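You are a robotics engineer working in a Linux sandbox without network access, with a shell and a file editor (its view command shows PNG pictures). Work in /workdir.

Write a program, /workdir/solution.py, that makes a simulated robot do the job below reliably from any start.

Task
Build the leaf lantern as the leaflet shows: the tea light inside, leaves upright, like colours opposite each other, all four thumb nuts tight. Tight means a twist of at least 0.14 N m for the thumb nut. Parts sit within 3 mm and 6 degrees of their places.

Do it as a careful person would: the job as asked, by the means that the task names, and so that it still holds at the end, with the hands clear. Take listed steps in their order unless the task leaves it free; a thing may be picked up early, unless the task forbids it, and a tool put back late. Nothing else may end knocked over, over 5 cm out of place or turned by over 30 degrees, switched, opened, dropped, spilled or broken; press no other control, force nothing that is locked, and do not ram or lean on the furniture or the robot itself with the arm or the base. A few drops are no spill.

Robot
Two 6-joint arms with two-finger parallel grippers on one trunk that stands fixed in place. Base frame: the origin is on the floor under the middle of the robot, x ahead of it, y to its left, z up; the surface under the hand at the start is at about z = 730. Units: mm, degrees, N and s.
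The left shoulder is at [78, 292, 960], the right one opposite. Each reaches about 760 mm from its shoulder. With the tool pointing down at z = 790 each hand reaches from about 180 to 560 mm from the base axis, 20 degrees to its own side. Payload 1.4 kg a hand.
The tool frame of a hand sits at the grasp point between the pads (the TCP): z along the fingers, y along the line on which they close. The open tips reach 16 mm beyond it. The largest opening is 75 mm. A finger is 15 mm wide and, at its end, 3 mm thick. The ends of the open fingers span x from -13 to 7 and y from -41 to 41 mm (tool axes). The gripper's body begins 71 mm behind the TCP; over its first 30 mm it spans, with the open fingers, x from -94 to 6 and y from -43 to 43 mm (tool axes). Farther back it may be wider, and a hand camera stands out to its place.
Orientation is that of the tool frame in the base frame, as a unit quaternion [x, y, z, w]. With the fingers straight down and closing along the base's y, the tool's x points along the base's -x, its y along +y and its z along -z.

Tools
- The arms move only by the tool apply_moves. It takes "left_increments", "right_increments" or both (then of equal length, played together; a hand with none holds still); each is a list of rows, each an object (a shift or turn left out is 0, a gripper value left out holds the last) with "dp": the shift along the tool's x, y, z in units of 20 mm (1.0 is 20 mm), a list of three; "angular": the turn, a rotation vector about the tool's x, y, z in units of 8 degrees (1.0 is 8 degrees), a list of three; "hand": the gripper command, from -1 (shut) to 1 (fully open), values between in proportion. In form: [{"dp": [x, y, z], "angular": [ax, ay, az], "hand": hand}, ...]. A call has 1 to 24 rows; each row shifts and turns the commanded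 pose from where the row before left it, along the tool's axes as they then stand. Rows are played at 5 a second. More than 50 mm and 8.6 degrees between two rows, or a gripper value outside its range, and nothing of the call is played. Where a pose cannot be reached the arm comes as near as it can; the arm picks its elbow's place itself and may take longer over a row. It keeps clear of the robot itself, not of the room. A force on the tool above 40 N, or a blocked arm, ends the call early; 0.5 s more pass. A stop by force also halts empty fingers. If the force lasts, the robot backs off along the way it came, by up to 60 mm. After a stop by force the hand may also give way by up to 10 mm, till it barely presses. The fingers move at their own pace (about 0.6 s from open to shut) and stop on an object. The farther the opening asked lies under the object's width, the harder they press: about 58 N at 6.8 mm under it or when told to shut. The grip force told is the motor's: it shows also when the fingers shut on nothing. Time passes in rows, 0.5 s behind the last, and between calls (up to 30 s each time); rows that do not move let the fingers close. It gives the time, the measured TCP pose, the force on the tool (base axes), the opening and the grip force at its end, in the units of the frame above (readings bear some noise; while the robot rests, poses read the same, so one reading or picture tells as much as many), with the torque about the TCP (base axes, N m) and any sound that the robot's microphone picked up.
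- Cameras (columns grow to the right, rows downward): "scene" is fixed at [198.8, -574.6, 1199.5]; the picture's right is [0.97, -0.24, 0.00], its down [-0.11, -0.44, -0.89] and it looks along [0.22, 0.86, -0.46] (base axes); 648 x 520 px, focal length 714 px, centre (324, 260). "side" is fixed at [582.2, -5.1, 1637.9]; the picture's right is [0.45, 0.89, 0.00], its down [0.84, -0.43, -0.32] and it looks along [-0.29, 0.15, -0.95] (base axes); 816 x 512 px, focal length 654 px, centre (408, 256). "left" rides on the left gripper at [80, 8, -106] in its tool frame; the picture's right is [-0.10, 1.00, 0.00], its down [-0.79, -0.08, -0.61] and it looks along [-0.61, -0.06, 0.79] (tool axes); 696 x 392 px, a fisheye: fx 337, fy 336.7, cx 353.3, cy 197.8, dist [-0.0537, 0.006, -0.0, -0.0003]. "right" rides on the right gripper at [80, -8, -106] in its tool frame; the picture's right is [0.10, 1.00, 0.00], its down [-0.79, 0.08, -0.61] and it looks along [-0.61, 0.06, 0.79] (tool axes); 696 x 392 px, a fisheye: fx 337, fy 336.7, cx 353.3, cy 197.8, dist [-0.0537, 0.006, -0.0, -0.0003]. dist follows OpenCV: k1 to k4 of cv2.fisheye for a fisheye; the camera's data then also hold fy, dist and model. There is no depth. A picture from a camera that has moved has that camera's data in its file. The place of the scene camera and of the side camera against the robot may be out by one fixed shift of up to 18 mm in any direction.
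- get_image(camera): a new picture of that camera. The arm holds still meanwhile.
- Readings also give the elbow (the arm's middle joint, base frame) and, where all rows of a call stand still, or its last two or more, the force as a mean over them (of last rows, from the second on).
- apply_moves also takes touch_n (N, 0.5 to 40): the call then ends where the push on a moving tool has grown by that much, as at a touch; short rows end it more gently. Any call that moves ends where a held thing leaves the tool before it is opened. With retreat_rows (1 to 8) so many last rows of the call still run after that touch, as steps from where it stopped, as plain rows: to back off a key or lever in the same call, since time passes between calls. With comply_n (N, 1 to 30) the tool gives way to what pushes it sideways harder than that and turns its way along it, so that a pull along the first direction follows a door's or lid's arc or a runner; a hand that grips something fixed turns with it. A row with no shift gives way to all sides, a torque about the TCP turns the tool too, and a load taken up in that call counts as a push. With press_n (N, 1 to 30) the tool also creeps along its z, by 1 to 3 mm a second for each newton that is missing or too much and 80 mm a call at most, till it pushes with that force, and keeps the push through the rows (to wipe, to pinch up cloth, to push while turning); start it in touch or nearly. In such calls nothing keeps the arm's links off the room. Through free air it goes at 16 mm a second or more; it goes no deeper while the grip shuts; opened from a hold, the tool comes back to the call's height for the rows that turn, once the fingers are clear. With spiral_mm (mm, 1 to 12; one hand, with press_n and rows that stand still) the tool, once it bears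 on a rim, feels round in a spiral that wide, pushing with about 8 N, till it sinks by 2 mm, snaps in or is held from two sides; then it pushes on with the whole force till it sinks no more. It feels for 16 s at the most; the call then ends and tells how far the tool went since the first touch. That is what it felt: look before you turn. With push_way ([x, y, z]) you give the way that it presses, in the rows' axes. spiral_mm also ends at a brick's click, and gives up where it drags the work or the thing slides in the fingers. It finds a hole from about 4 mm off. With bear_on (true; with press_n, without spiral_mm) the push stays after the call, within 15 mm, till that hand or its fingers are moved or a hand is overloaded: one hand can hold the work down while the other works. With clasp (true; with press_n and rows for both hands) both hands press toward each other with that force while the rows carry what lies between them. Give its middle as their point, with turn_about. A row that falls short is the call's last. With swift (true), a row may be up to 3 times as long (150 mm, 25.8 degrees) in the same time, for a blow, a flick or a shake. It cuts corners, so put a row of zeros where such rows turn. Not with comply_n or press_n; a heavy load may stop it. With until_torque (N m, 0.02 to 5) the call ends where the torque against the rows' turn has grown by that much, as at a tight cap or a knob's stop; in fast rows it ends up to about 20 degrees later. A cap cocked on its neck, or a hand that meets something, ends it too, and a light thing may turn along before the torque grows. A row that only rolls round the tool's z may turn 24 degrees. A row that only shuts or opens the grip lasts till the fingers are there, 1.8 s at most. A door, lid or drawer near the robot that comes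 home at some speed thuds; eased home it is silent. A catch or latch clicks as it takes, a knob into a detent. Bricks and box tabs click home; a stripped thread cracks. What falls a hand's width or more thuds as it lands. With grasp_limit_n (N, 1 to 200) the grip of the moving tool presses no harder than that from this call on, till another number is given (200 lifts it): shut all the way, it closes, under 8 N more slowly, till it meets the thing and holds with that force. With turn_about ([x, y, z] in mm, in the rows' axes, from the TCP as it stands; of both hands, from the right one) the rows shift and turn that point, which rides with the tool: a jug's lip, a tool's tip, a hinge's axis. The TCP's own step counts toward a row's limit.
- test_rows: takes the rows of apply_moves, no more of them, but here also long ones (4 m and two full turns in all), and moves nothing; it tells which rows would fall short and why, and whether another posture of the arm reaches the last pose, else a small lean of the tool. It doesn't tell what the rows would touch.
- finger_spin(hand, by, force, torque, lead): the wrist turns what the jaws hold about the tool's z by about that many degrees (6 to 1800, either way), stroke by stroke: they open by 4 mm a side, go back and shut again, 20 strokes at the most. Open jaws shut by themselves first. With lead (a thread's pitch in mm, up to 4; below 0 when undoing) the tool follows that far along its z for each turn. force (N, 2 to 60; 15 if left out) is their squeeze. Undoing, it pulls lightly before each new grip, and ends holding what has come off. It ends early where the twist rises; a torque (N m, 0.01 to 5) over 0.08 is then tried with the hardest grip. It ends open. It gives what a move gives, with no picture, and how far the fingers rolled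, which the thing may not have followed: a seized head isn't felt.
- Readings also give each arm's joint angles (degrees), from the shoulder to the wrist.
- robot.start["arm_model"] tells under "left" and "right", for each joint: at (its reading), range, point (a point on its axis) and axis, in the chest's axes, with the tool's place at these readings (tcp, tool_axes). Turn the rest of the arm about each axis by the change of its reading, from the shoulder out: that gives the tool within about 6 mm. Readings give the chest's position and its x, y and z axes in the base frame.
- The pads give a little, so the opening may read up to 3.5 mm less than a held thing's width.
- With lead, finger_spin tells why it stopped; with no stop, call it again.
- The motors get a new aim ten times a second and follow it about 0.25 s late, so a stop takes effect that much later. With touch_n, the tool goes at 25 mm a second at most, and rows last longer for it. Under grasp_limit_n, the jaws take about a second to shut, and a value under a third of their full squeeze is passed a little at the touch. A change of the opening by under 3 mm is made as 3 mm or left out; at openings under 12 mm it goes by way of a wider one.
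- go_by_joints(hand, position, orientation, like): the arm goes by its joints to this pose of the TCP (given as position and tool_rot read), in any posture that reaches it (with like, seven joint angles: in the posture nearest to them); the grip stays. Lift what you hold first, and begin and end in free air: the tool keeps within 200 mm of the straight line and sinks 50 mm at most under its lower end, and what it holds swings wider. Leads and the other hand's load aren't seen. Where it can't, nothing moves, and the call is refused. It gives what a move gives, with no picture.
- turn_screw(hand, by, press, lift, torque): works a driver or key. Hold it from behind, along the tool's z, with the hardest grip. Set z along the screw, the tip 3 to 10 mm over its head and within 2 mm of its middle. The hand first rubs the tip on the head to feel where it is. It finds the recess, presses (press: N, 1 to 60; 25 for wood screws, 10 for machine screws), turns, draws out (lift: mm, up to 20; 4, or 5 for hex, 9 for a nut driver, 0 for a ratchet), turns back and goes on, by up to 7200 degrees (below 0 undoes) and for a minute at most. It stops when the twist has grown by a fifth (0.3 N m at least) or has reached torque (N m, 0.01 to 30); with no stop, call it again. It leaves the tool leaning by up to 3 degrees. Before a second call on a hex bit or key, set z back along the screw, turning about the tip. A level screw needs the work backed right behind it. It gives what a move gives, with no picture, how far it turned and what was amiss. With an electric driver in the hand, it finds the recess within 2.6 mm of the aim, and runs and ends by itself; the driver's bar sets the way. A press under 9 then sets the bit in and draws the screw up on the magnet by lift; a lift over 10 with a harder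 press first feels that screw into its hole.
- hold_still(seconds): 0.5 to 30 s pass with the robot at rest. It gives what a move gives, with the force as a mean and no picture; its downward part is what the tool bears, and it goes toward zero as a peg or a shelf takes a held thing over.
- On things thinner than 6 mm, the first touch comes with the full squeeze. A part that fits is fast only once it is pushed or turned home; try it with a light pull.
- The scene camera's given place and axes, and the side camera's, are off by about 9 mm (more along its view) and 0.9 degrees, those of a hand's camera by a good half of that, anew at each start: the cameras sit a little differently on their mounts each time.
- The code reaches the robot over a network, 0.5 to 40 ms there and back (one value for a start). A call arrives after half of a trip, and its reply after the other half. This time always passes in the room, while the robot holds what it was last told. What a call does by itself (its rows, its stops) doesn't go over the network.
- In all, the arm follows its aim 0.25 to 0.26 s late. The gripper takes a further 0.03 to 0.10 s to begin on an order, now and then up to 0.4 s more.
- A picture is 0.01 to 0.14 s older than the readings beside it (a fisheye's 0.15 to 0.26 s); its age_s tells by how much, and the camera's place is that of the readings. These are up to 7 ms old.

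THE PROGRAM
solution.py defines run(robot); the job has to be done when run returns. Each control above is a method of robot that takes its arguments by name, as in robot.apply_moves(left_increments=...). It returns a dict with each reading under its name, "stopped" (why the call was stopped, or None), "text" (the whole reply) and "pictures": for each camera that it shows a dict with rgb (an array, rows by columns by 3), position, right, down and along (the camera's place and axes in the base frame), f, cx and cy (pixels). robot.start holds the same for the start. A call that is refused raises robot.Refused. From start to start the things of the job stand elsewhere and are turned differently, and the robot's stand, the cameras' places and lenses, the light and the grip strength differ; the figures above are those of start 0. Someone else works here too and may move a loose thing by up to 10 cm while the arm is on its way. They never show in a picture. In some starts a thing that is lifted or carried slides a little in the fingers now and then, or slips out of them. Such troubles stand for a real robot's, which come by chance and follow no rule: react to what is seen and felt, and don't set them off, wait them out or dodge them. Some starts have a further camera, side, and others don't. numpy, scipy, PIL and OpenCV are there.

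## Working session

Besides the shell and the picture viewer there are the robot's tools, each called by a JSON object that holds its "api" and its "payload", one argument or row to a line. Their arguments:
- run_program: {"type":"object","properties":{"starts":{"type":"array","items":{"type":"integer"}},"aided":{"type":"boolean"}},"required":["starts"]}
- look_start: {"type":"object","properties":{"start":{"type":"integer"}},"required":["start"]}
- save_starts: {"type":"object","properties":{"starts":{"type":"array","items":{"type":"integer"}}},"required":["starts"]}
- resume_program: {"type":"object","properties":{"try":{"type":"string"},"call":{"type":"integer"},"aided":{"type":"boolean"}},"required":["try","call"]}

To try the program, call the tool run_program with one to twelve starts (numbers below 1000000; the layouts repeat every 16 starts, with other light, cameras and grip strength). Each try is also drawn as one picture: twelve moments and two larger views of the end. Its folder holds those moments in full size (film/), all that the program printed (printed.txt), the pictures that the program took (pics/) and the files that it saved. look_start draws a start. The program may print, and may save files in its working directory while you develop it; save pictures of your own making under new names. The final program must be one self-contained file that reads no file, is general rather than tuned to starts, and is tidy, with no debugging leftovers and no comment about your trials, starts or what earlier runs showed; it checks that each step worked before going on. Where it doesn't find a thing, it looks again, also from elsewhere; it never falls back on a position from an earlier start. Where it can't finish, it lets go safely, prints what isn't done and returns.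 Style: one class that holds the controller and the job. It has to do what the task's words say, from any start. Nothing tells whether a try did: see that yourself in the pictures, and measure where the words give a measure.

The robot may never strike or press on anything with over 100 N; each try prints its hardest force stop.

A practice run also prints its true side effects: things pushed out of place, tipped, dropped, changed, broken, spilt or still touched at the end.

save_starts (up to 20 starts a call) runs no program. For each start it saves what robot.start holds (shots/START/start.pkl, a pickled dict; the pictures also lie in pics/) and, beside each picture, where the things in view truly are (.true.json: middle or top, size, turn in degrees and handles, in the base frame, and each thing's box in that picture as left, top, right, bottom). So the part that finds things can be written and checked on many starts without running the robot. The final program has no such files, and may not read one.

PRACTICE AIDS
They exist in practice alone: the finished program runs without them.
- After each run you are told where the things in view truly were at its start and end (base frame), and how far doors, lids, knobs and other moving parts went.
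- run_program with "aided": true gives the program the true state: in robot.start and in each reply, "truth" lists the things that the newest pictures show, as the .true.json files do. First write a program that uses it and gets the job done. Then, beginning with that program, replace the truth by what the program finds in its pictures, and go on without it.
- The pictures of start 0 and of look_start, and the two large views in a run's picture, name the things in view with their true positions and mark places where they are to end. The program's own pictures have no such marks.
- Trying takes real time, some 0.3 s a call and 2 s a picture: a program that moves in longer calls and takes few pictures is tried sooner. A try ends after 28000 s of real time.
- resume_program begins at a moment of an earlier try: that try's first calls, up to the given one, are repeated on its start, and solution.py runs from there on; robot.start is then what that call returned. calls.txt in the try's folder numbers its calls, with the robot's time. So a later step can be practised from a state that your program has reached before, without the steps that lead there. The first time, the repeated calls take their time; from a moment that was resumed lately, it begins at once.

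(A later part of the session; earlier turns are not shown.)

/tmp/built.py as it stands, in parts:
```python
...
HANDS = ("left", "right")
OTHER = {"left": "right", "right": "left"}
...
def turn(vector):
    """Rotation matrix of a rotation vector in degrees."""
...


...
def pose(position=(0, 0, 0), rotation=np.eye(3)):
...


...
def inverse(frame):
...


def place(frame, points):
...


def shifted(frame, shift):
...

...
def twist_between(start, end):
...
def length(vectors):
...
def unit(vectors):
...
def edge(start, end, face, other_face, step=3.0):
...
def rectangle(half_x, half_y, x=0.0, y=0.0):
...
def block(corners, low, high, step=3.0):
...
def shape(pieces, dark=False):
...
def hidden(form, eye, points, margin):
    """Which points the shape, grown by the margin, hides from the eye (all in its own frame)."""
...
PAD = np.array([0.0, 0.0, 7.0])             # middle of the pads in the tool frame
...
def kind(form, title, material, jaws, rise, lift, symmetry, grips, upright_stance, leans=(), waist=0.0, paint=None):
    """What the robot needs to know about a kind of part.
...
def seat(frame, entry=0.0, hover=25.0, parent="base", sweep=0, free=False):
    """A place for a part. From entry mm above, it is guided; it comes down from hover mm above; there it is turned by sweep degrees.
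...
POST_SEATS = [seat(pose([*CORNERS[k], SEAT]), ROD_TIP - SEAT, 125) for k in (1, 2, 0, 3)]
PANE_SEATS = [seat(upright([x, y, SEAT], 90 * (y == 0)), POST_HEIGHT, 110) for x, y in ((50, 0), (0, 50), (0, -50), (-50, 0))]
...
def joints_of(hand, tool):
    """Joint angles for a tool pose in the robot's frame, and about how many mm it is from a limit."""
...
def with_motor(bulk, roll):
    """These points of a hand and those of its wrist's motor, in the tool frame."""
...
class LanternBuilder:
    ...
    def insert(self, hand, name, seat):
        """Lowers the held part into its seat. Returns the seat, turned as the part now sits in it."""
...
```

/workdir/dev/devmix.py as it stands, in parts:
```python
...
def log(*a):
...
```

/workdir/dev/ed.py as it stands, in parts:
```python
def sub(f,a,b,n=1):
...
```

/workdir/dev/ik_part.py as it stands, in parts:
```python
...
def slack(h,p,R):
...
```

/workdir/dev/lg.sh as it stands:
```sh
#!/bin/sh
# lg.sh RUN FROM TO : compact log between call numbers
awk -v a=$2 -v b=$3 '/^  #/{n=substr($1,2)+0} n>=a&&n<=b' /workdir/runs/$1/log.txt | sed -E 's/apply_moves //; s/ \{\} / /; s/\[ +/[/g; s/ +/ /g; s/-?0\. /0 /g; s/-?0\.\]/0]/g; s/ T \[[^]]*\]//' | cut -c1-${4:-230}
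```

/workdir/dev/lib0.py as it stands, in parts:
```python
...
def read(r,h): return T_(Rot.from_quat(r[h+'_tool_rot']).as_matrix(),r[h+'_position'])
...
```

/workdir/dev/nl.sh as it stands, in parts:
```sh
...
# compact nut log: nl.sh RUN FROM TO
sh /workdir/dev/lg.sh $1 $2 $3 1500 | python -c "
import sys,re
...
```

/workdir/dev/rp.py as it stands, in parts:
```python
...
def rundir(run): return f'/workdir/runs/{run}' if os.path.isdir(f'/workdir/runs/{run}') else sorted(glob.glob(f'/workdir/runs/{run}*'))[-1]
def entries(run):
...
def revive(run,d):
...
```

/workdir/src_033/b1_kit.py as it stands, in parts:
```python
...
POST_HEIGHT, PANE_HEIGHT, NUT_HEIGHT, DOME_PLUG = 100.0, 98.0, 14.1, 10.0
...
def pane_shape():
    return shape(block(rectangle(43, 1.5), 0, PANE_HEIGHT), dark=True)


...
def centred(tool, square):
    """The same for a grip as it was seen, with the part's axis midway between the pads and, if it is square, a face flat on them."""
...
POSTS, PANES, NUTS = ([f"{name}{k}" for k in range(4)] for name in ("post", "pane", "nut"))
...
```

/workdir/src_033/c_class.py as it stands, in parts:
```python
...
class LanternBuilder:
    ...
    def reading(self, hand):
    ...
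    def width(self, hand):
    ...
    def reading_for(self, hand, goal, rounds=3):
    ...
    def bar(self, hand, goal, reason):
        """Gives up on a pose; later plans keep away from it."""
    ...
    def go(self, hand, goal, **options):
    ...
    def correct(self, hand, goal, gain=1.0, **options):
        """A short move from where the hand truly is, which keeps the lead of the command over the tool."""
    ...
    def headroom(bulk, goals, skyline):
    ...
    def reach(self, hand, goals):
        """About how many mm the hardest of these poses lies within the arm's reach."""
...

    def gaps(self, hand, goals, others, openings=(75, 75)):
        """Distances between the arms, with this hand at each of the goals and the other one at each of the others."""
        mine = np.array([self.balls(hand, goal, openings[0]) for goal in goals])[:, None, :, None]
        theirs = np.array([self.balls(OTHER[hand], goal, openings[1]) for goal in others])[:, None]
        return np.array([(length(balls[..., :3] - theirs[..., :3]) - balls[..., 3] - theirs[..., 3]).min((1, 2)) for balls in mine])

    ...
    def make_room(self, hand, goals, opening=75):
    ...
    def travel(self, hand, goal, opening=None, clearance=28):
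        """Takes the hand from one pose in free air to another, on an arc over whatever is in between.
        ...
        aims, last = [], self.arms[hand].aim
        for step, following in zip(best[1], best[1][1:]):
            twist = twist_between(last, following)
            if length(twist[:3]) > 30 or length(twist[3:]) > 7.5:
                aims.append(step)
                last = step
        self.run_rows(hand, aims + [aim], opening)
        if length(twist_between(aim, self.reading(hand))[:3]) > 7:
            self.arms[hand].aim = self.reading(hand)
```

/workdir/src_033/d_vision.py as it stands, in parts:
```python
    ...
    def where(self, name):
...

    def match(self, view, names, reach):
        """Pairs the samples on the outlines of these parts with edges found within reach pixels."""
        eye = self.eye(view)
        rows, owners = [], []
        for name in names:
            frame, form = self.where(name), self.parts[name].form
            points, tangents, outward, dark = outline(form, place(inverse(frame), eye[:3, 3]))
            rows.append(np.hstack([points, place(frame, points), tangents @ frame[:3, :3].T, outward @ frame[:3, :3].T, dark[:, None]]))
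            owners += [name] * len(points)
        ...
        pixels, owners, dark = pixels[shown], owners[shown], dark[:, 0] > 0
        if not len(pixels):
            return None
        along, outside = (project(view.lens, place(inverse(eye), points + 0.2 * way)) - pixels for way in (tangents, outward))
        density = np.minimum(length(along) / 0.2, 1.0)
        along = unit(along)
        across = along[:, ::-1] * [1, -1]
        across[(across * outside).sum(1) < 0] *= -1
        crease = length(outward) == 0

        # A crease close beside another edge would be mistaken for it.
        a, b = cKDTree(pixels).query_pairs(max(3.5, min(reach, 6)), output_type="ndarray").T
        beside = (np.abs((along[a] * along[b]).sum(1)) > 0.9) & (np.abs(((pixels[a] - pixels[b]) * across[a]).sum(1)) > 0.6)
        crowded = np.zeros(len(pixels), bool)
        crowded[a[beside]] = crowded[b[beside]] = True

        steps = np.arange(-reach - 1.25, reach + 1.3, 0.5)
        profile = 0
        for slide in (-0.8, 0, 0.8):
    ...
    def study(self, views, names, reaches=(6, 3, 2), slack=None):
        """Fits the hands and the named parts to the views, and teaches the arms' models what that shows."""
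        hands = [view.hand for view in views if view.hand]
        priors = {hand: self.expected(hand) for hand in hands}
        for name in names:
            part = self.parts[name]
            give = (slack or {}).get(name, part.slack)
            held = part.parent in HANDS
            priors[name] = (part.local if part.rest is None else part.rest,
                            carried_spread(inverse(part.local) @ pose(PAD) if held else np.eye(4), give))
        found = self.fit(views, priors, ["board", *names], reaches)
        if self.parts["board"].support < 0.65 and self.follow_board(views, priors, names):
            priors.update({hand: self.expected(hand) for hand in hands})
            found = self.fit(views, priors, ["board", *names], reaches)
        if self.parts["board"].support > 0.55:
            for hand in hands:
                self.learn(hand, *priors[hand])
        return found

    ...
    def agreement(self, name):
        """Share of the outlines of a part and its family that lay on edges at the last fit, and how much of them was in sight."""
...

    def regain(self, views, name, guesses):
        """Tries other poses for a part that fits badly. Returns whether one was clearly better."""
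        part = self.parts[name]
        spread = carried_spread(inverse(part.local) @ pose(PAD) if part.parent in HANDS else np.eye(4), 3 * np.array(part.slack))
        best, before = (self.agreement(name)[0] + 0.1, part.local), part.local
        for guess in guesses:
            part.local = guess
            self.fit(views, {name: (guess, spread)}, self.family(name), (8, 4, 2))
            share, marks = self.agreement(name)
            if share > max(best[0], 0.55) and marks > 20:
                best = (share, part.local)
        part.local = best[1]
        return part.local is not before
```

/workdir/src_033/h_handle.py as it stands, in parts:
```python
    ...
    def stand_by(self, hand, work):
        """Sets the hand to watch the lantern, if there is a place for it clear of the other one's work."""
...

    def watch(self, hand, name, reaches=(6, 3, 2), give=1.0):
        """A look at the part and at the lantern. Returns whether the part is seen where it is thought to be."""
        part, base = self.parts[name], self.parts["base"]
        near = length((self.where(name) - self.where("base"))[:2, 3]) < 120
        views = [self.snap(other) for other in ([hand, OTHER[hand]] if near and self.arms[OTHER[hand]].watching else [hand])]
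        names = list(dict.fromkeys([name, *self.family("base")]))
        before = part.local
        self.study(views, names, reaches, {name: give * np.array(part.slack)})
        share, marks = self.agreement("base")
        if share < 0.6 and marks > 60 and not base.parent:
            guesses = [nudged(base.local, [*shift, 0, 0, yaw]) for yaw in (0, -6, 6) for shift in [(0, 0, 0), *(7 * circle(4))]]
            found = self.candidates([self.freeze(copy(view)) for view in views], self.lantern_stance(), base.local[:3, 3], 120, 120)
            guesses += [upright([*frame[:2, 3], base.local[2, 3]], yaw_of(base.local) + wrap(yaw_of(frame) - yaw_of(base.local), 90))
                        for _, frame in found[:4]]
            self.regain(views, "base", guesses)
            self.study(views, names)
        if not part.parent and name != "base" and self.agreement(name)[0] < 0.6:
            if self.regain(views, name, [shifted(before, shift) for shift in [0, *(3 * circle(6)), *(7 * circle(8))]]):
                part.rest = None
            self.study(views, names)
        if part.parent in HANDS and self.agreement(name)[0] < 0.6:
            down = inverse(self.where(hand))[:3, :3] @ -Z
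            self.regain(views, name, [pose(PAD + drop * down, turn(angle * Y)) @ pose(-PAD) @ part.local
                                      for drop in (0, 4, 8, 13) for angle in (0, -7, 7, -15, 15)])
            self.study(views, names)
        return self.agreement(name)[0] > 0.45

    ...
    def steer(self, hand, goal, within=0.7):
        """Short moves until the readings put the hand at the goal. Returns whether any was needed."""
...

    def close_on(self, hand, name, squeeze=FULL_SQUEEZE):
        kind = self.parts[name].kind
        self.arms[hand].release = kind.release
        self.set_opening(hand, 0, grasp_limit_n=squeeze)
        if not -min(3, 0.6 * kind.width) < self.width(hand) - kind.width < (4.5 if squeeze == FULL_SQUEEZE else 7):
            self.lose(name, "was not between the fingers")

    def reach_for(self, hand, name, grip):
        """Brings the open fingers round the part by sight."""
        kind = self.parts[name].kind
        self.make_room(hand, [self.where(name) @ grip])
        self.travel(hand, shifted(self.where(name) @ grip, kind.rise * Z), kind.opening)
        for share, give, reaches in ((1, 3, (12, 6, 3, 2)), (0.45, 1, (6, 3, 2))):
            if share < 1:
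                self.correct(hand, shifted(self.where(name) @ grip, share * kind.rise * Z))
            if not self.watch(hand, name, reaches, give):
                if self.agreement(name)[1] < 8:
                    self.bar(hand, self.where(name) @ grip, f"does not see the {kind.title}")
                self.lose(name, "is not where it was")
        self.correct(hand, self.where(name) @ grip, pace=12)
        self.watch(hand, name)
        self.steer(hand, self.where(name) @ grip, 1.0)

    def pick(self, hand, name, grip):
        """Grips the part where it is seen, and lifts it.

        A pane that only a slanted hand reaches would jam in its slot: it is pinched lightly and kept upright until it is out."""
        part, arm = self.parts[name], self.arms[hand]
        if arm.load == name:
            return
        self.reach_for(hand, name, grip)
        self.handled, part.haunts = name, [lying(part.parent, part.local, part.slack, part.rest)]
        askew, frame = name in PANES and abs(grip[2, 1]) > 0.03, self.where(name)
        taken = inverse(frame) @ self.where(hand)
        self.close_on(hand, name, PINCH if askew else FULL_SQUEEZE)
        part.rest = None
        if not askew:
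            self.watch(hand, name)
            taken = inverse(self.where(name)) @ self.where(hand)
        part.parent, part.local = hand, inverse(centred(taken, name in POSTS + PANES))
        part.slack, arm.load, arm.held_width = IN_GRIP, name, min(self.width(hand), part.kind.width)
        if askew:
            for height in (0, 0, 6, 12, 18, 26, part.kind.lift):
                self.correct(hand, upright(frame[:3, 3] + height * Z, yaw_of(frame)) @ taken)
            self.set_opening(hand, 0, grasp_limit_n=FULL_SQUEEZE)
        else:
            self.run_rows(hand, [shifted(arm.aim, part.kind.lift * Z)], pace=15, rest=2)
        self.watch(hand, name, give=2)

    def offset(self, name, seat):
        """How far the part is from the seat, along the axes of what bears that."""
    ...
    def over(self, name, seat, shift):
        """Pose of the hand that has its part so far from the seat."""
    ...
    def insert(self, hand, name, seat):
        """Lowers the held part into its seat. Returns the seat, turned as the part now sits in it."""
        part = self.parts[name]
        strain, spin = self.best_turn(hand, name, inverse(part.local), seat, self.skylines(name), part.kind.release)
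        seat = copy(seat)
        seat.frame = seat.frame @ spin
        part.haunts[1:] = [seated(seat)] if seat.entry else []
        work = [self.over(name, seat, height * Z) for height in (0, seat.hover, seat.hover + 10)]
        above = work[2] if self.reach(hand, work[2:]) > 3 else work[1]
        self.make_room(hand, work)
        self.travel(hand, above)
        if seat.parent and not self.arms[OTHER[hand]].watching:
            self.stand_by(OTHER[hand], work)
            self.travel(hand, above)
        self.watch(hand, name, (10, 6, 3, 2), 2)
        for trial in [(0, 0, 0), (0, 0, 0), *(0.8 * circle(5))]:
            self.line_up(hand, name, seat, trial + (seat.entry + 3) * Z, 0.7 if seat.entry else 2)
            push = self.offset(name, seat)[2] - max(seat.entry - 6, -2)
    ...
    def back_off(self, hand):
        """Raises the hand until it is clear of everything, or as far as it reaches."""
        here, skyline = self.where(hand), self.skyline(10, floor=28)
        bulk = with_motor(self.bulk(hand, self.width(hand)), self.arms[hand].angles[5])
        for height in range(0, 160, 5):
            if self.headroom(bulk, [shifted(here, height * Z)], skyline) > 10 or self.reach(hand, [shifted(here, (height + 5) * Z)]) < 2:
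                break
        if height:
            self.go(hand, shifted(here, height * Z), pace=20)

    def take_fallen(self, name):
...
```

View /workdir/v/a1.png

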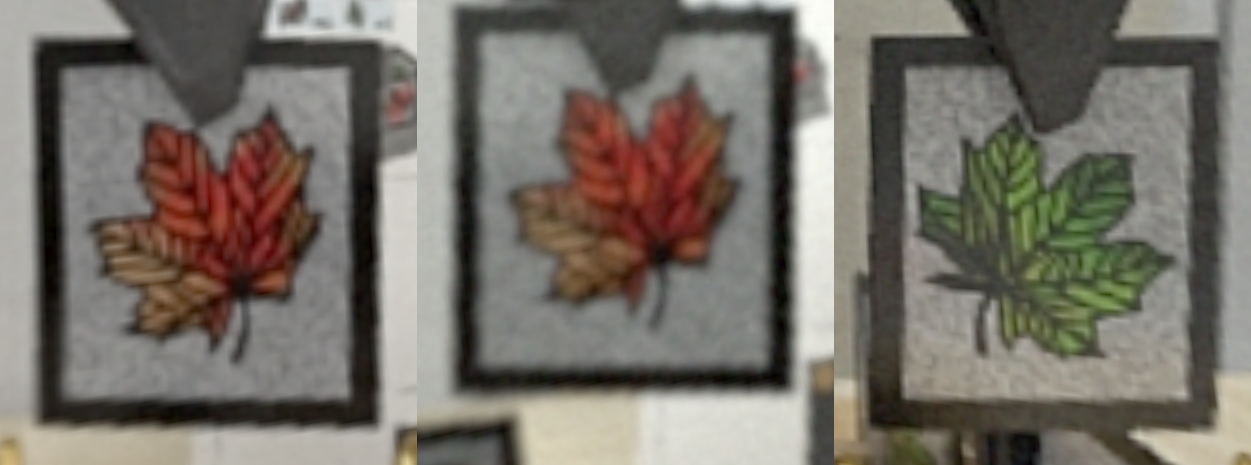

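```bash
cd /workdir; cat > /tmp/e.py <<'E'
import sys; sys.path.insert(0,'/workdir/dev')
from ed import sub
sub('b1_kit.py','''    return shape(block(rectangle(43, 1.5), 0, PANE_HEIGHT), dark=True)
''','''    """A dark frame round a light window. The short normals keep the window's edges out of glancing views."""
    pieces, window = block(rectangle(43, 1.5), 0, PANE_HEIGHT), np.insert(rectangle(35.5, 41.2), 1, 0, 1)
    for side, k in product((-1, 1), range(4)):
        start, end = window[[k - 1, k]] + [0, 1.5 * side, PANE_HEIGHT / 2]
        pieces += edge(start, end, 0.15 * side * Y, -0.15 * side * Y - 0.001 * unit(window[k - 1] + window[k]))
    return shape(pieces, dark=True)
''')
sub('d_vision.py','''        crease = length(outward) == 0
''','''        crease = length(outward) == 0
        crease[dark] |= self.dark_behind(view, points[dark] + 1.2 * unit(outward[dark])) & (length(outward[dark]) > 0.01)
''')
sub('d_vision.py','''    def match(self, view, names, reach):''','''    def dark_behind(self, view, points):
        """Which of the points are seen against a black thing."""
        eye, result = self.eye(view)[:3, 3], np.zeros(len(points), bool)
        for name, part in self.parts.items():
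            if part.form.dark and name not in PANES and (view.hand or name not in HANDS):
                frame = inverse(self.where(name))
                result |= hidden(part.form, place(frame, eye), place(frame, points + 300 * unit(points - eye)), -0.4)
        return result

    def match(self, view, names, reach):''')
sub('d_vision.py','''            held = part.parent in HANDS
            priors[name]''','''            held = part.parent in HANDS
            if held and name in POSTS + PANES:
                part.local = inverse(centred(inverse(part.local), True))
            priors[name]''')
E
cat dev/ed.py; python /tmp/e.py
```

```text
def sub(f,a,b,n=1):
    f='/workdir/'+(f if '/' in f else 'src/'+f); s=open(f).read(); assert s.count(a)>=1,(f,a); assert n==0 or s.count(a)==1,('many',f,a); open(f,'w').write(s.replace(a,b))
```

```bash
cd /workdir/dev; cat > t9.py <<'E'
"""replays the looks at held posts and panes, carrying the in-hand pose: t9.py MODE runs..."""
from rp import *
import re
mode=sys.argv[1]
if 'o' in mode:
    src=''.join(open(f).read() for f in sorted(glob.glob('/workdir/src_033/[a-y]*.py')))+open('/workdir/dev/devmix.py').read()
    g={'__name__':'off'}; exec(compile(src,'old','exec'),g); import rp; rp.Dev=g['Dev']
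for run in sys.argv[2:]:
    last=None; carry=None; out=[]; force={}
    for l in open(rundir(run)+'/log.txt'):
        m=re.match(r'  #(\d+) apply_moves (\w+).* F \[.*?, .*?, (.*?)\] T',l)
        if m: force[int(m.group(1))]=float(m.group(3))
    def flush():
        if out: print(run[-2:],*out,flush=True); out.clear()
    for d in entries(run):
        if d['tag']!='study' or not d['views'][0][0] or d['views'][0][1]==last: continue
        last=d['views'][0][1]; name=d['names'][0]; P=d['state']['parts'][name]
        if name not in POSTS+PANES: carry=None; flush(); continue
        if P['parent'] not in HANDS and not carry: continue
        s,views=revive(run,d); part=s.parts[name]; hand=views[0].hand
        s.snap=lambda h:[v for v in views if v.hand==h][0]
        give=d['slack'][name][0]/part.slack[0] if d['slack'] else 1
        if part.parent not in HANDS:
            s.watch(hand,name,d['reaches'],give); out.append('free %.2f/%d'%(part.support,part.marks)); carry=None; flush(); continue
        if carry and carry[0]==name: part.local=carry[1]
        else: flush(); out.append(f'{name}@{last}'); first=part.local
        b=part.local
        s.watch(hand,name,d['reaches'],give,*([d['reaches'][0]==10] if 'o' not in mode else []))
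        carry=(name,part.local)
        seats=POST_SEATS if name in POSTS else PANE_SEATS
        o=min((s.offset(name,q) for q in seats),key=lambda o:length(o[:2]))
        t=twist_between(first@pose([0,0,80]),part.local@pose([0,0,80]))
        if d['reaches'][0]==10: out.append('%.2f/%d slid(%.1f,%.1f,%.0f°)'%(part.support,part.marks,t[0],t[2],t[4]))
        if length(o[:2])<20 and (85<o[2]<97 or 106<o[2]<112): out.append('in(%.1f,%.1f)'%tuple(o[:2]))
        if length(o[:2])<20 and o[2]<4.6 and force.get(last-1,0)>2: out.append('end(%.1f,%.1f,%.1f F%.0f %.2f)'%(*o,force.get(last-1,0),part.support))
    flush()
E
cd /workdir; cat > /tmp/e.py <<'E'
import sys; sys.path.insert(0,'/workdir/dev')
from ed import sub
sub('h_handle.py','''give=1.0):
        """A look at the part and at the lantern. Returns whether the part is seen where it is thought to be."""''','''give=1.0, doubt=False):
        """A look at the part and at the lantern. Returns whether the part is seen where it is thought to be.

        With doubt, or where it fits badly, a held part is also sought where it may have slid to."""''')
sub('h_handle.py','''        if part.parent in HANDS and self.agreement(name)[0] < 0.6:
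''','''        if part.parent in HANDS and (doubt or self.agreement(name)[0] < 0.6) and (len(views) > 1 or name not in PANES):
''')
sub('h_handle.py','''for drop in (0, 4, 8, 13) for angle in (0, -7, 7, -15, 15)])''','''for drop in (0, -4, 4, 8, 13) for angle in (0, -7, 7, -15, 15)], 0.04 if doubt else 0.1)''')
sub('d_vision.py','''def regain(self, views, name, guesses):''','''def regain(self, views, name, guesses, margin=0.1):''')
sub('d_vision.py','''(self.agreement(name)[0] + 0.1, part.local)''','''(self.agreement(name)[0] + margin, part.local)''')
E
python /tmp/e.py; cd dev; (time python t9.py o 033_start74 033_start79 033_start73 > /tmp/o.txt 2>&1 ) 2>&1 | grep real & (time python t9.py n 033_start74 033_start79 033_start73 > /tmp/n.txt 2>&1) 2>&1 | grep real; wait; cut -c1-220 /tmp/o.txt; echo; cut -c1-220 /tmp/n.txt
```

```text
real	1m28.378s
real	2m19.902s
74 post1@177 0.68/88 slid(-0.3,0.2,-1°) in(-0.5,0.5) end(-0.1,-0.5,0.2 F3 0.88) free 0.88/99
74 post0@231 0.84/104 slid(-0.1,0.2,-0°) in(0.3,0.3) end(0.1,-0.3,0.2 F6 0.86) free 0.87/102
74 post2@271 0.89/110 slid(-0.2,0.7,-0°) in(-0.9,0.2) end(-0.3,0.2,-0.1 F8 0.78) free 0.80/108
74 post3@318 0.91/85 slid(-0.3,0.8,0°) in(0.1,0.7) end(-0.8,-0.7,-0.1 F5 0.70) free 0.83/73
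74 pane0@372 0.65/185 slid(-1.0,-8.0,-1°) in(-1.6,-0.4) end(-0.5,-8.2,-0.6 F5 0.64) 0.69/184 slid(-1.1,-16.6,1°) in(-1.4,-0.8) 0.61/185 slid(-0.5,-17.1,0°) in(-0.0,-0.8) in(3.4,1.1) 0.51/81 slid(2.7,-24.5,-1°) 0.62/39 sl
79 post3@169 0.91/122 slid(0.5,0.3,-0°) in(-0.2,0.5) end(-0.3,-0.2,0.2 F4 0.83) free 0.92/142
79 post2@217 0.77/142 slid(0.1,-0.2,1°) in(-0.6,0.5) end(-0.9,0.4,4.1 F11 0.77) end(-0.1,0.3,3.5 F18 0.82) 0.69/148 slid(0.2,-0.0,3°) in(0.2,-0.1) end(0.4,0.5,3.5 F9 0.73) end(0.5,0.5,3.6 F16 0.72) 0.78/139 slid(0.6,-0.3
79 post2@407 0.89/144 slid(-0.4,-0.0,-0°) in(-0.7,-0.7) end(-0.2,0.6,0.0 F5 0.81) free 0.91/146
79 post1@452 0.86/150 slid(-1.1,-2.0,-0°) in(-0.7,-0.6) end(0.7,0.1,-0.1 F3 0.66) free 0.84/124
79 post0@510 0.83/146 slid(-0.1,-1.2,-0°) in(0.5,-0.3) end(-0.1,0.7,0.2 F5 0.66) free 0.88/131
79 pane0@556 0.85/152 slid(0.5,0.7,0°) in(0.3,-0.5) end(-2.7,-1.0,-0.3 F5 0.70) free 0.79/47
79 pane1@608 0.95/124 slid(1.0,-3.1,-2°) in(-0.2,-0.4) end(1.7,1.6,0.6 F2 0.79) free 0.83/49
79 pane2@659 0.95/148 slid(-0.8,0.3,0°) in(-0.2,-0.1) end(0.7,0.0,-0.5 F3 0.92) free 0.92/49
79 pane3@708 0.96/124 slid(-0.6,-1.2,-0°) in(0.1,-1.3) free 0.73/51
73 post1@129 0.93/135 slid(0.9,0.1,0°) in(-0.0,-0.8) end(-0.0,-0.1,0.4 F5 0.94) free 0.92/134
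73 post2@178 0.89/143 slid(0.6,-0.3,-0°) in(0.4,0.4) end(0.1,-0.1,0.1 F4 0.82) free 0.83/147
73 post0@234 0.88/146 slid(0.5,-0.2,-0°) in(0.4,0.5) end(-0.4,0.5,0.2 F3 0.78) free 0.88/148
73 post3@287 0.89/154 slid(-0.1,0.1,-0°) in(0.2,0.0) end(0.2,0.0,-0.0 F5 0.81) free 0.87/143
73 pane0@340 0.94/143 slid(1.6,0.5,-0°) 0.73/145 slid(1.8,2.9,-1°) 0.74/49 slid(1.4,1.7,-1°) free 0.60/42
73 pane0@573 0.95/150 slid(1.9,-0.0,0°) in(-0.7,-0.1) end(0.6,-0.7,0.0 F3 0.84) free 0.80/47
73 pane1@619 0.93/132 slid(0.9,0.3,-0°) in(-0.7,-0.6) free 0.59/53
73 pane2@658 0.91/117 slid(0.3,-1.9,-0°) in(0.5,0.7) end(0.1,0.4,-0.5 F7 0.76) free 0.65/48
73 pane3@706 0.75/153 slid(-1.0,-1.8,-0°) in(-0.5,-0.5) 0.68/145 slid(-0.1,-18.8,-1°) in(-1.4,-1.0) free 0.35/47

74 post1@177 0.71/67 slid(-1.1,0.3,-2°) in(-0.4,0.3) end(-0.2,-0.7,0.2 F3 0.95) free 0.94/65
74 post0@231 0.95/80 slid(-0.1,0.2,-0°) in(0.3,0.1) end(0.2,-0.5,0.3 F6 0.96) free 0.87/71
74 post2@271 0.96/84 slid(-0.3,0.7,-0°) in(-0.8,0.1) end(-0.4,0.0,-0.1 F8 0.94) free 0.95/43
74 post3@318 1.00/48 slid(-0.3,0.8,0°) in(0.1,0.8) end(-0.8,-0.6,-0.1 F5 1.00) free 0.97/23
74 pane0@372 0.96/213 slid(-1.1,0.4,-0°) in(0.1,0.5) in(0.8,-1.1) in(0.2,-0.2) in(0.3,-1.1) 0.94/212 slid(-1.2,0.9,1°) in(0.3,-1.2) 0.99/201 slid(-1.0,1.0,0°) in(1.1,-1.0) 0.49/39 slid(0.5,0.8,-1°) 0.71/51 slid(0.3,0.8,-
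79 post3@169 0.97/101 slid(0.5,0.5,-0°) in(-0.3,0.4) end(-0.3,-0.2,0.2 F4 1.00) free 0.99/97
Traceback (most recent call last):
  File "/workdir/dev/t9.py", line 28, in <module>
    s.watch(hand,name,d['reaches'],give,*([d['reaches'][0]==10] if 'o' not in mode else []))
    ~~~~~~~^^^^^^^^^^^^^^^^^^^^^^^^^^^^^^^^^^^^^^^^^^^^^^^^^^^^^^^^^^^^^^^^^^^^^^^^^^^^^^^^^
  File "/tmp/built.py", line 1543, in watch
    views = [self.snap(other) for other in ([hand, OTHER[hand]] if near and self.arms[OTHER[hand]].watching else [hand])]
             ~~~~~~~~~^^^^^^^
  File "/workdir/dev/t9.py", line 21, in <lambda>
    s.snap=lambda h:[v for v in views if v.hand==h][0]
                    ~~~~~~~~~~~~~~~~~~~~~~~~~~~~~~~^^^
IndexError: list index out of range
```

```bash
cd /workdir/dev; sed -i 's/^        give=d/        s.arms[OTHER[hand]].watching\&=len(views)>1\n        give=d/' t9.py; python t9.py n 033_start79 033_start73 033_start71 033_start76 > /tmp/n.txt 2>&1 & python t9.py n 033_start75 033_start69 033_start66 033_start64 033_start72 > /tmp/n2.txt 2>&1; wait; cat /tmp/n.txt /tmp/n2.txt | sed 's/slid//g; s/in(/i(/g; s/end/e/g; s/free/f/' | cut -c1-150
```

```text
79 post3@169 0.97/101 (0.5,0.5,-0°) i(-0.3,0.4) e(-0.3,-0.2,0.2 F4 1.00) f 0.99/97
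79 post2@217 0.99/108 (-0.4,-4.2,0°) e(0.1,0.4,0.1 F11 0.98) e(0.2,0.2,-0.2 F18 0.95) 0.95/89 (-0.1,-4.1,3°) e(0.6,0.3,-0.3 F9 0.98) e(0.6,0.5,-0.3 F1
79 post2@407 0.96/105 (-0.5,-0.0,-0°) i(-0.9,-0.8) e(-0.3,0.5,0.0 F5 0.90) f 0.95/74
79 post1@452 0.98/102 (-1.1,-2.1,-0°) i(-0.7,-0.5) e(0.8,0.1,-0.1 F3 0.91) f 0.95/50
79 post0@510 0.99/93 (-0.1,-1.3,-0°) i(0.5,-0.3) e(-16.7,0.4,1.7 F5 0.68) f 0.98/47
79 pane0@556 0.93/204 (0.5,0.8,0°) i(0.5,-0.6) e(2.0,0.1,0.0 F5 0.98) f 0.92/99
79 pane1@608 0.99/181 (1.3,-3.4,-2°) i(-0.1,-0.5) e(-0.1,-1.4,0.4 F2 0.96) f 0.89/93
79 pane2@659 0.98/208 (-0.7,0.1,-0°) i(-0.2,-0.5) e(-0.5,-0.6,-0.7 F3 1.00) f 0.99/62
79 pane3@708 0.99/182 (-0.7,-1.3,-0°) i(0.7,-1.4) f 0.96/95
73 post1@129 0.95/114 (1.1,0.1,0°) i(-0.1,-0.8) e(-0.2,-0.1,0.5 F5 1.00) f 0.99/108
73 post2@178 0.95/104 (0.6,-0.3,-0°) i(0.3,0.4) e(-0.1,-0.2,0.1 F4 1.00) f 0.99/94
73 post0@234 0.98/105 (0.5,-0.2,-0°) i(0.4,0.5) e(-0.3,0.5,0.2 F3 0.90) f 0.91/75
73 post3@287 0.97/100 (-0.2,0.2,-0°) i(0.2,-0.0) e(0.1,-0.1,-0.0 F5 0.89) f 0.96/66
73 pane0@340 0.94/188 (1.4,0.4,-0°) 0.98/183 (1.2,0.3,-0°) 0.97/18 (0.8,0.6,1°) f 0.52/27
73 pane0@573 0.99/201 (2.0,0.0,0°) i(-0.7,-0.2) e(1.3,0.1,-0.1 F3 1.00) f 0.99/76
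73 pane1@619 0.97/186 (0.8,0.2,-0°) i(-0.6,-0.7) f 0.97/106
73 pane2@658 0.97/160 (0.4,-2.1,-0°) i(0.4,0.7) e(0.6,-0.4,-0.6 F7 0.97) f 0.95/57
73 pane3@706 0.97/192 (-0.9,-4.0,-0°) i(-0.5,-0.6) 0.99/202 (-0.5,-4.1,-0°) i(-0.8,-1.1) i(1.1,-0.2) f 0.93/88
71 post3@160 1.00/85 (-0.1,0.0,-1°) i(0.2,-0.4) e(0.1,1.0,0.1 F8 0.91) f 0.99/93
71 post0@212 0.99/100 (1.1,-0.4,0°) i(0.5,0.6) e(0.0,0.3,0.2 F6 0.99) f 0.99/102
71 post1@263 0.95/105 (-0.1,0.2,-0°) i(-0.9,0.6) e(0.3,-0.0,0.2 F6 0.89) f 0.99/64
71 post2@316 0.97/85 (-0.4,0.4,-0°) i(0.6,0.6) e(-0.4,0.1,0.3 F7 1.00) f 0.95/46
71 pane0@356 0.96/214 (-0.2,0.4,-0°) i(-1.0,0.0) e(0.8,0.8,-0.0 F5 0.95) f 0.97/80
71 pane1@400 0.90/233 (0.9,0.3,-0°) i(0.2,0.3) e(1.4,-1.3,0.3 F5 0.99) f 0.91/97
71 pane2@457 0.98/191 (0.3,0.5,-0°) i(0.7,-0.2) e(-0.3,-0.2,0.2 F6 0.96) f 0.98/61
71 pane3@503 0.95/234 (-0.1,0.2,0°) i(0.6,-1.0) e(1.4,-0.2,0.3 F3 0.94) f 0.90/99
76 post3@202 0.93/120 (0.8,0.0,-0°) i(-0.2,0.4) e(0.3,-0.3,-0.0 F4 1.00) f 0.96/95
76 post2@249 0.99/103 (0.6,0.3,-0°) i(-0.3,-0.5) e(-0.3,-0.3,0.4 F6 0.99) f 0.99/105
76 post1@300 0.99/111 (0.0,0.0,-0°) i(0.4,0.5) e(0.5,0.7,-0.2 F6 0.93) f 0.99/76
76 post0@346 0.98/87 (-0.5,0.5,-0°) i(0.1,0.6) e(4.5,0.5,2.4 F8 0.74) f 0.88/26
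76 pane0@394 0.97/219 (1.3,1.0,-0°) i(-0.4,0.6) e(1.8,-0.8,-0.4 F3 0.98) f 0.85/93
76 pane1@444 0.95/230 (-0.2,0.6,-0°) i(0.1,-0.2) e(0.5,-1.6,0.2 F5 0.97) f 0.87/109
76 pane2@491 0.95/193 (-0.3,0.9,0°) i(-0.1,-0.2) e(-0.2,-1.3,-0.7 F8 1.00) f 1.00/58
76 pane3@550 0.95/226 (-0.8,0.5,1°) i(0.7,-0.1) f 0.92/94
75 post0@215 0.94/76 (-0.5,0.3,-0°) i(-0.6,0.2) e(-0.8,-0.2,-0.0 F6 0.92) f 0.89/78
75 post3@256 0.97/106 (-0.4,0.4,-0°) i(-0.7,0.4) e(-0.1,0.4,0.0 F6 0.98) f 0.99/97
75 post2@296 0.98/114 (-0.8,0.6,-0°) i(0.3,0.8) e(-0.4,-0.1,0.1 F3 0.97) f 0.98/42
75 post1@342 1.00/76 (-0.7,0.5,-0°) i(0.4,0.6) e(-0.4,0.4,0.2 F7 1.00) f 0.96/34
75 pane0@387 0.98/218 (-0.9,0.8,0°) i(-1.4,-0.8) e(2.0,1.0,0.2 F8 0.99) f 0.93/93
75 pane1@433 0.93/243 (-0.7,0.4,0°) i(0.9,-0.0) f 0.82/102
75 pane2@489 1.00/192 (0.9,-0.0,0°) i(0.4,0.1) e(-0.9,-1.1,-0.4 F7 0.93) f 0.98/55
75 pane3@564 0.93/229 (-1.5,0.0,0°) i(0.2,-0.7) e(2.3,-0.4,-0.1 F7 0.98) f 0.89/94
69 post2@188 0.98/63 (2.7,0.1,-0°) i(-0.4,-0.3) e(0.2,0.4,0.0 F3 0.99) f 1.00/103
69 post3@243 0.97/82 (1.1,-0.5,-0°) i(-0.4,0.4) e(-0.4,-0.1,0.0 F4 0.97) f 0.98/81
69 post1@289 0.99/84 (0.5,-0.0,-0°) i(0.1,0.6) e(-0.2,0.4,0.0 F5 0.89) f 0.98/41
69 post0@342 0.97/75 (-0.7,0.4,-0°) i(0.4,-0.6) e(0.0,-0.2,0.0 F8 0.90) f 0.96/43
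69 pane0@385 0.95/206 (0.6,0.9,0°) i(0.5,0.4) e(2.7,0.3,0.0 F4 0.99) f 0.98/80
69 pane1@430 0.95/219 (-0.1,0.5,-0°) i(-0.1,-0.9) f 0.92/104
69 pane2@479 0.99/186 (0.0,0.2,-1°) i(-0.8,-0.8) e(-0.8,-0.5,-0.7 F4 0.89) f 0.97/54
69 pane3@528 0.98/201 (0.9,-2.0,-0°) i(-0.2,-0.8) f 0.90/92
66 post0@172 0.98/97 (-0.0,1.1,-1°) i(-0.4,0.2) e(0.5,0.2,0.2 F7 0.93) f 0.96/105
66 post3@222 0.97/87 (1.8,-0.7,0°) i(0.4,-0.2) e(-0.8,-0.1,0.1 F4 1.00) f 0.97/56
66 post2@275 0.96/91 (0.6,-0.1,-0°) i(-0.7,0.6) e(0.1,-0.0,0.1 F4 0.89) f 0.96/47
66 post1@320 0.99/71 (0.2,0.1,-0°) i(0.1,0.4) e(-0.2,0.3,0.2 F8 1.00) f 0.96/40
66 pane0@364 0.99/213 (-0.2,0.6,-0°) i(-1.1,-0.8) f 0.98/99
66 pane1@409 0.96/239 (-0.1,0.1,0°) i(-0.6,-0.8) e(1.2,-1.7,0.1 F2 0.95) f 0.82/115
66 pane2@456 0.94/197 (-0.7,0.8,-0°) i(0.7,0.3) e(-0.0,-0.5,-0.4 F8 0.91) f 0.97/62
66 pane3@505 0.98/241 (-1.7,2.5,-0°) i(-1.4,-1.3) e(1.3,-0.8,0.7 F4 0.98) f 0.90/118
64 post3@149 1.00/88 (0.0,0.6,-0°) i(-0.3,0.7) e(-0.2,-0.3,0.3 F4 0.98) f 0.99/97
64 post0@190 0.88/103 (-0.0,0.2,-0°) i(0.3,-0.7) e(-0.4,0.2,0.3 F6 1.00) f 0.97/97
64 post1@229 0.98/105 (-0.6,0.4,-0°) i(0.3,-0.9) e(0.2,-0.1,0.2 F6 0.97) f 0.99/64
64 post2@288 0.99/88 (0.3,0.3,-0°) i(-0.2,0.4) e(1.2,-0.3,0.2 F7 0.95) f 0.99/48
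64 pane0@335 0.91/207 (1.1,0.5,-0°) i(0.2,0.9) e(1.6,-0.6,-0.2 F5 0.94) f 0.92/83
64 pane1@393 0.95/237 (0.9,0.2,-0°) i(-0.1,-0.3) e(-0.1,0.1,0.6 F8 1.00) f 0.98/105
64 pane2@448 0.99/193 (-0.1,0.1,-0°) i(-0.4,0.1) e(-0.5,0.1,-0.5 F4 1.00) f 1.00/55
64 pane3@489 0.98/211 (-0.4,0.4,-0°) i(-1.2,-1.1) e(1.0,1.6,1.7 F5 1.00) f 0.67/92
72 post2@160 0.82/88 (2.4,-1.3,0°) i(-0.6,0.2) e(0.1,-0.6,0.1 F4 0.82) f 0.99/87
72 post3@205 0.97/107 (0.3,-0.0,-0°) i(0.4,0.4) e(-0.4,0.2,0.0 F7 1.00) f 0.98/68
72 post1@248 1.00/101 (-0.3,0.5,-0°) i(0.2,0.5) e(-0.2,-0.0,0.0 F4 1.00) f 1.00/64
72 post0@298 0.99/94 (-0.9,0.5,-1°) i(-0.7,0.8) e(-0.0,0.5,0.2 F5 0.93) f 0.96/70
72 pane0@348 0.94/191 (-0.3,0.5,-0°) i(-1.3,0.1) e(0.2,0.5,-0.2 F2 1.00) f 0.99/82
72 pane1@389 0.90/238 (-0.1,0.5,-0°) i(0.2,-0.4) e(0.2,-1.7,0.4 F6 0.97) f 0.91/101
72 pane2@437 0.98/185 (-0.4,-0.1,0°) i(0.4,0.1) e(-1.0,-0.5,-0.3 F2 1.00) f 0.96/51
72 pane3@480 0.94/237 (-0.6,0.9,-0°) i(-0.4,-0.7) e(0.8,-0.9,0.1 F4 0.93) f 0.75/111
```

```bash
cd /workdir; cat > /tmp/e.py <<'E'
import sys; sys.path.insert(0,'/workdir/dev')
from ed import sub
H='h_handle.py'
sub(H,'''give=1.0, doubt=False):''','''give=1.0, doubt=0.0):''')
sub(H,'''With doubt, or where it fits badly, a held part is also sought where it may have slid to."""''','''A held part of which less than the share doubt fits is also sought where it may have slid to."""''')
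sub(H,'''(doubt or self.agreement(name)[0] < 0.6) and (len(views) > 1 or name not in PANES):''','''self.agreement(name)[0] < doubt and (len(views) > 1 or name not in PANES):''')
sub(H,'''            self.regain(views, name, [pose(PAD + drop * down, turn(angle * Y)) @ pose(-PAD) @ part.local
                                      for drop in (0, -4, 4, 8, 13) for angle in (0, -7, 7, -15, 15)], 0.04 if doubt else 0.1)
''','''            guesses = [pose(PAD + drop * down, turn(angle * Y)) @ pose(-PAD) @ part.local for drop in (0, -4, 4, 8, 13) for angle in (0, -7, 7, -15, 15)]
            self.regain(views, name, guesses, 0.04, 0.78 if part.form.dark else 0.6)
''')
sub('d_vision.py','''guesses, margin=0.1):''','''guesses, margin=0.1, least=0.6):''')
sub('d_vision.py','''if share > max(best[0], 0.55) and marks > 20:''','''if share > max(best[0], least) and marks > enough:''')
sub('d_vision.py','''        best, before = (self.agreement(name)[0] + margin, part.local), part.local
''','''        share, marks = self.agreement(name)
        best, before, enough = (share + margin, part.local), part.local, max(20, 0.6 * marks)
''')
sub(H,'''        self.watch(hand, name, give=2)
''','''        self.watch(hand, name, give=2, doubt=0.6)
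''')
sub(H,'''                break
            self.watch(hand, name)

    def insert''','''                break
            self.watch(hand, name, doubt=0.8)

    def insert''')
sub(H,'''        work = [self.over(name, seat, height * Z) for height in (0, seat.hover, seat.hover + 10)]
        above = work[2] if self.reach(hand, work[2:]) > 3 else work[1]
        self.make_room(hand, work)
''','''        top = seat.hover + self.clear_height(hand, self.over(name, seat, seat.hover * Z), self.width(hand))
        work = [self.over(name, seat, height * Z) for height in (0, seat.hover, top)]
        self.make_room(hand, work)
''')
sub(H,'''        self.travel(hand, above)
        if seat.parent and not self.arms[OTHER[hand]].watching:
            self.stand_by(OTHER[hand], work)
            self.travel(hand, above)
        self.watch(hand, name, (10, 6, 3, 2), 2)
''','''        self.travel(hand, work[2])
        if seat.parent and not self.arms[OTHER[hand]].watching:
            self.stand_by(OTHER[hand], work)
            self.travel(hand, work[2])
        self.watch(hand, name, (10, 6, 3, 2), 2, 0.95)
        self.steer(hand, self.over(name, seat, top * Z), 4)
''')
sub(H,'''        """Raises the hand until it is clear of everything, or as far as it reaches."""
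        here, skyline = self.where(hand), self.skyline(10, floor=28)
        bulk = with_motor(self.bulk(hand, self.width(hand)), self.arms[hand].angles[5])
        for height in range(0, 160, 5):
            if self.headroom(bulk, [shifted(here, height * Z)], skyline) > 10 or self.reach(hand, [shifted(here, (height + 5) * Z)]) < 2:
                break
        if height:
            self.go(hand, shifted(here, height * Z), pace=20)
''','''        height = self.clear_height(hand, self.where(hand), self.width(hand))
        if height:
            self.go(hand, shifted(self.where(hand), height * Z), pace=20)
''')
sub(H,'''        self.travel(hand, shifted(self.where(name) @ grip, kind.rise * Z), kind.opening)
''','''        self.approach(hand, shifted(self.where(name) @ grip, kind.rise * Z), kind.opening, name)
''')
sub(H,'''    def close_on(self''','''    def approach(self, hand, goal, opening, name):
        """Travels to a pose over the part. Where other things stand close by, it ends higher and comes down by sight."""
        top = shifted(goal, self.clear_height(hand, goal, opening, name) * Z)
        self.travel(hand, top, opening)
        if top[2, 3] > goal[2, 3]:
            self.watch(hand, "base", (10, 6, 3, 2))
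            self.steer(hand, top, 2.5)
            self.correct(hand, goal, pace=15)

    def close_on(self''')
sub('c_class.py','''    def gaps(self''','''    def clear_height(self, hand, goal, opening, *without):
        """How far above this pose the hand is well clear of everything, or else at the end of its reach."""
        skyline = self.skyline(10, without, floor=28)
        bulk = with_motor(self.bulk(hand, opening), joints_of(hand, self.reading_for(hand, goal, 1))[0][5])
        for height in range(0, 160, 5):
            if self.headroom(bulk, [shifted(goal, height * Z)], skyline) > 10 or self.reach(hand, [shifted(goal, (height + 5) * Z)]) < 3:
                break
        return height

    def gaps(self''')
sub('c_class.py','''            self.arms[hand].aim = self.reading(hand)
''','''            self.arms[hand].aim = self.reading(hand)
            if self.reply[hand + "_force"][2] > 9:
                self.bar(hand, goal, "has come down on something")
''')
E
python /tmp/e.py; grep -n "arms\[hand\].aim = self.reading" src/*.py; for r in 76 79 75 69 66 64; do echo "== $r"; a=$(grep "MARK.*faste" runs/033_start$r/log.txt | sed -n 8p | cut -d' ' -f3); sh dev/nl.sh 033_start$r $a 1700 | grep "^#" | cut -c1-170 | head -6; done
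```

```text
src/c_class.py:261:            self.arms[hand].aim = self.reading(hand)
== 76
#1459 L0.00/6.70 w20.6 9:.10(2,1) 9:.00(2,2) 9:.29(2,1) 3:.49(2,1) 
#1480 L0.00/6.33 w19.4 9:.16(1,3) 9:.52(2,4) 
#1499 L0.00/6.99 w19.4 9:.26(1,5) 3:.57(2,4) 
#1517 L0.00/6.76 w20.9 9:.14(1,1) 9:.00(1,0) 9:-.04(0,0) 9:.47(2,0) [base 1.00/6 -0 -0 -2deg] 
== 79
#1629 L0.00/6.70 w20.5 9:.01(2,-0) 9:-.06(2,0) 9:.49(3,1) [base 0.89/59 1 -1 -1deg] 
#1648 L0.00/6.38 w20.7 9:.07(2,7) 9:-.07(2,7) 9:.18(1,5) 9:.39(0,4) 
#1669 L0.00/6.93 w19.8 9:.44(2,4) 
#1686 L0.00/6.68 w20.0 9:.39(1,-2) 
== 75
#1500 L0.00/6.78 w19.2 9:.03(3,1) 9:.50(2,2) 
#1517 L0.00/6.28 w20.3 9:.34(2,2) 3:.31(2,2) 
#1537 L0.00/6.97 w19.9 9:.39(2,1) 
#1554 L0.00/6.74 w20.3 9:-.03(2,2) 9:-.04(2,0) 9:.44(2,0) 
== 69
#1407 L0.00/6.76 w20.9 9:.11(1,7) 9:.01(1,6) 9:-.11(1,5) 9:.37(2,6) 
#1427 L0.00/6.30 w20.9 9:.14(1,-1) 9:-.01(3,-1) 9:.04(4,-1) 9:.39(2,-1) 
#1449 L0.00/6.94 w20.7 9:.31(3,0) 3:.23(1,-2) 3:.16(1,0) 9:-.01(1,-0) 9:-.06(4,-0) 9:.42(3,-0) 
#1472 L0.00/6.67 w20.7 9:-.00(1,4) 9:-.11(2,2) 9:.20(1,-1) 9:.33(2,0) 3:.29(3,0) 
== 66
#1459 L0.00/6.68 w19.6 9:-.07(2,2) 9:.39(3,4) 
#1476 L0.00/6.38 w20.7 9:.17(1,8) 9:-.05(4,5) 9:.25(1,3) 3:.25(2,4) 3:.39(2,2) 
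#1497 L0.00/6.95 w19.6 9:.48(2,4) 
#1514 L0.00/6.80 w20.0 9:.44(3,0) [base 0.18/22 1 -0 -2deg] 
== 64
#1343 L0.00/6.69 w19.7 9:-.05(3,2) 9:.22(2,0) 3:.28(3,2) 3:.34(3,2) 
#1364 L0.00/6.45 w20.4 9:.34(3,11) 3:.33(3,6) 
#1383 L0.00/7.08 w20.1 9:.00(0,6) 9:.17(2,4) 9:.40(2,2) 
#1402 L0.00/6.73 w19.4 9:.36(5,0) 
```

```bash
cd /workdir; for x in "76 1545 1549" "75 1582 1586" "75 429 432" "64 1434 1441"; do set -- $x; echo "== $1"; sh dev/lg.sh 033_start$1 $2 $3 330 | grep -v "look\|<< offset\|^>> back\|<< plan " | cut -c1-330 | head -12; done
```

```text
== 76
 #1545 right 2 t 1849.9 w 49.6 F [-2.9, -1.4, -6.7] 
 #1547 right 4 t 1851.4 w 49.6 F [-0.3, -0.1, 0.4] 
>> let_go right base seat<[55. 0 1.] z[0 0 1.] yaw 0>
 #1548 right 1 t 1852.7 w 65.5 F [-1.8, -0.9, 0.0] {'right hand out of reach, approached as far as the arm can': "row 1 (row 1: the arm can't take that pose from this posture; short by 0.0 mm and 4.0 degrees)"}
>> bar right <[62.21 4.2 143.77] z[0.5 0.49 -0.71] yaw -134> did not get there: out of reach
!! TROUBLE 1548 the right hand did not get there: out of reach
>> recover
 #1549 right 3 t 1853.9 w 65.5 F [-2.6, -1.2, -0.8] 
== MARK 1549 bring t=1854
>> install [dome] seat<[0 0 122.8] z[0 0 1.] yaw 0>
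>> fetch [dome] seat<[0 0 122.8] z[0 0 1.] yaw 0>
>> travel left <[-79.27 134.97 197.5 ] z[0.35 -0.35 -0.87] yaw 135> 75
== 75
 #1582 right 2 t 1897.7 w 50.8 F [-0.7, -0.1, -5.4] 
 #1584 right 4 t 1899.1 w 50.8 F [0.8, 0.4, 2.5] 
>> let_go right base seat<[55. 0 1.] z[0 0 1.] yaw 0>
 #1585 right 1 t 1900.9 w 65.8 F [-0.1, 0.0, 0.6] {'right hand out of reach, approached as far as the arm can': "row 1 (row 1: the arm can't take that pose from this posture; short by 0.0 mm and 3.0 degrees)"}
>> bar right <[61.97 2.06 138.66] z[0.47 0.26 -0.84] yaw -150> did not get there: out of reach
!! TROUBLE 1585 the right hand did not get there: out of reach
>> recover
 #1586 right 3 t 1902.1 w 65.8 F [-2.0, -0.8, -1.0] 
== MARK 1586 bring t=1902
>> install [dome] seat<[0 0 122.8] z[0 0 1.] yaw 0>
>> fetch [dome] seat<[0 0 122.8] z[0 0 1.] yaw 0>
>> travel left <[-41.4 164.35 197.5 ] z[0.25 -0.43 -0.87] yaw 120> 75
== 75
 #429 right 1 {'grasp_limit_n': 200} t 452.5 w 2.1 F [-2.3, 0.1, -0.1] 
 #431 right 5 t 453.7 w 2.1 F [4.7, -0.3, 0.1] {'right hand out of reach, approached as far as the arm can': 'row 3 (row 3: joint 4 at its end (1 is at the shoulder); short by 7.0 mm and 0.0 degrees)'}
>> bar right <[43.01 -235.63 128.96] z[-0.04 0.34 -0.94] yaw -91> did not get there: out of reach
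!! TROUBLE 431 the right hand did not get there: out of reach
>> recover
>> install [pane1 pane2] seat<[0 50 11.] z[0 0 1.] yaw 0>
>> fetch [pane1 pane2] seat<[0 50 11.] z[0 0 1.] yaw 0>
>> travel left <[-149.44 250.39 207.94] z[0.13 -0.48 -0.87] yaw 105> 75
>> pick right pane1 <[-1.74 0 92.25] z[0.34 0 -0.94] yaw 180>
>> insert right pane1 seat<[0 50 11.] z[0 0 1.] yaw 0>
>> travel right <[-93.86 87.67 224.24] z[0.36 -0.02 -0.93] yaw 176>
 #432 right 22 t 459.8 w 2.1 F [2.6, 2.7, 1.8] 
== 64
 #1434 left 3 t 1724.0 w 66.0 F [0.8, 0.4, -0.7] 
== MARK 1435 bring t=1724
>> install [dome] seat<[0 0 122.8] z[0 0 1.] yaw 0>
>> fetch [dome] seat<[0 0 122.8] z[0 0 1.] yaw 0>
>> travel right <[56.3 -259.42 221.77] z[0 0.5 -0.87] yaw -90> 75
 #1436 right 15 t 1728.1 w 74.5 F [-2.6, 0.0, 0.8] 
>> pick left dome <[1.28 -1.28 41.4 ] z[-0.18 0.18 -0.97] yaw 135>
>> travel left <[-158.44 -14.98 85.75] z[-0.19 0.19 -0.96] yaw 136> 28
 #1437 left 11 t 1731.5 w 27.9 F [-0.5, -0.8, 0.4] {'left hand out of reach, approached as far as the arm can': "row 10 (row 10: the arm would meet the robot's body; short by 5.0 mm and 1.0 degrees)"}
>> bar left <[-157.95 -14.77 85.85] z[-0.19 0.19 -0.96] yaw 136> did not get there: out of reach
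!! TROUBLE 1437 the left hand did not get there: out of reach
>> recover
```

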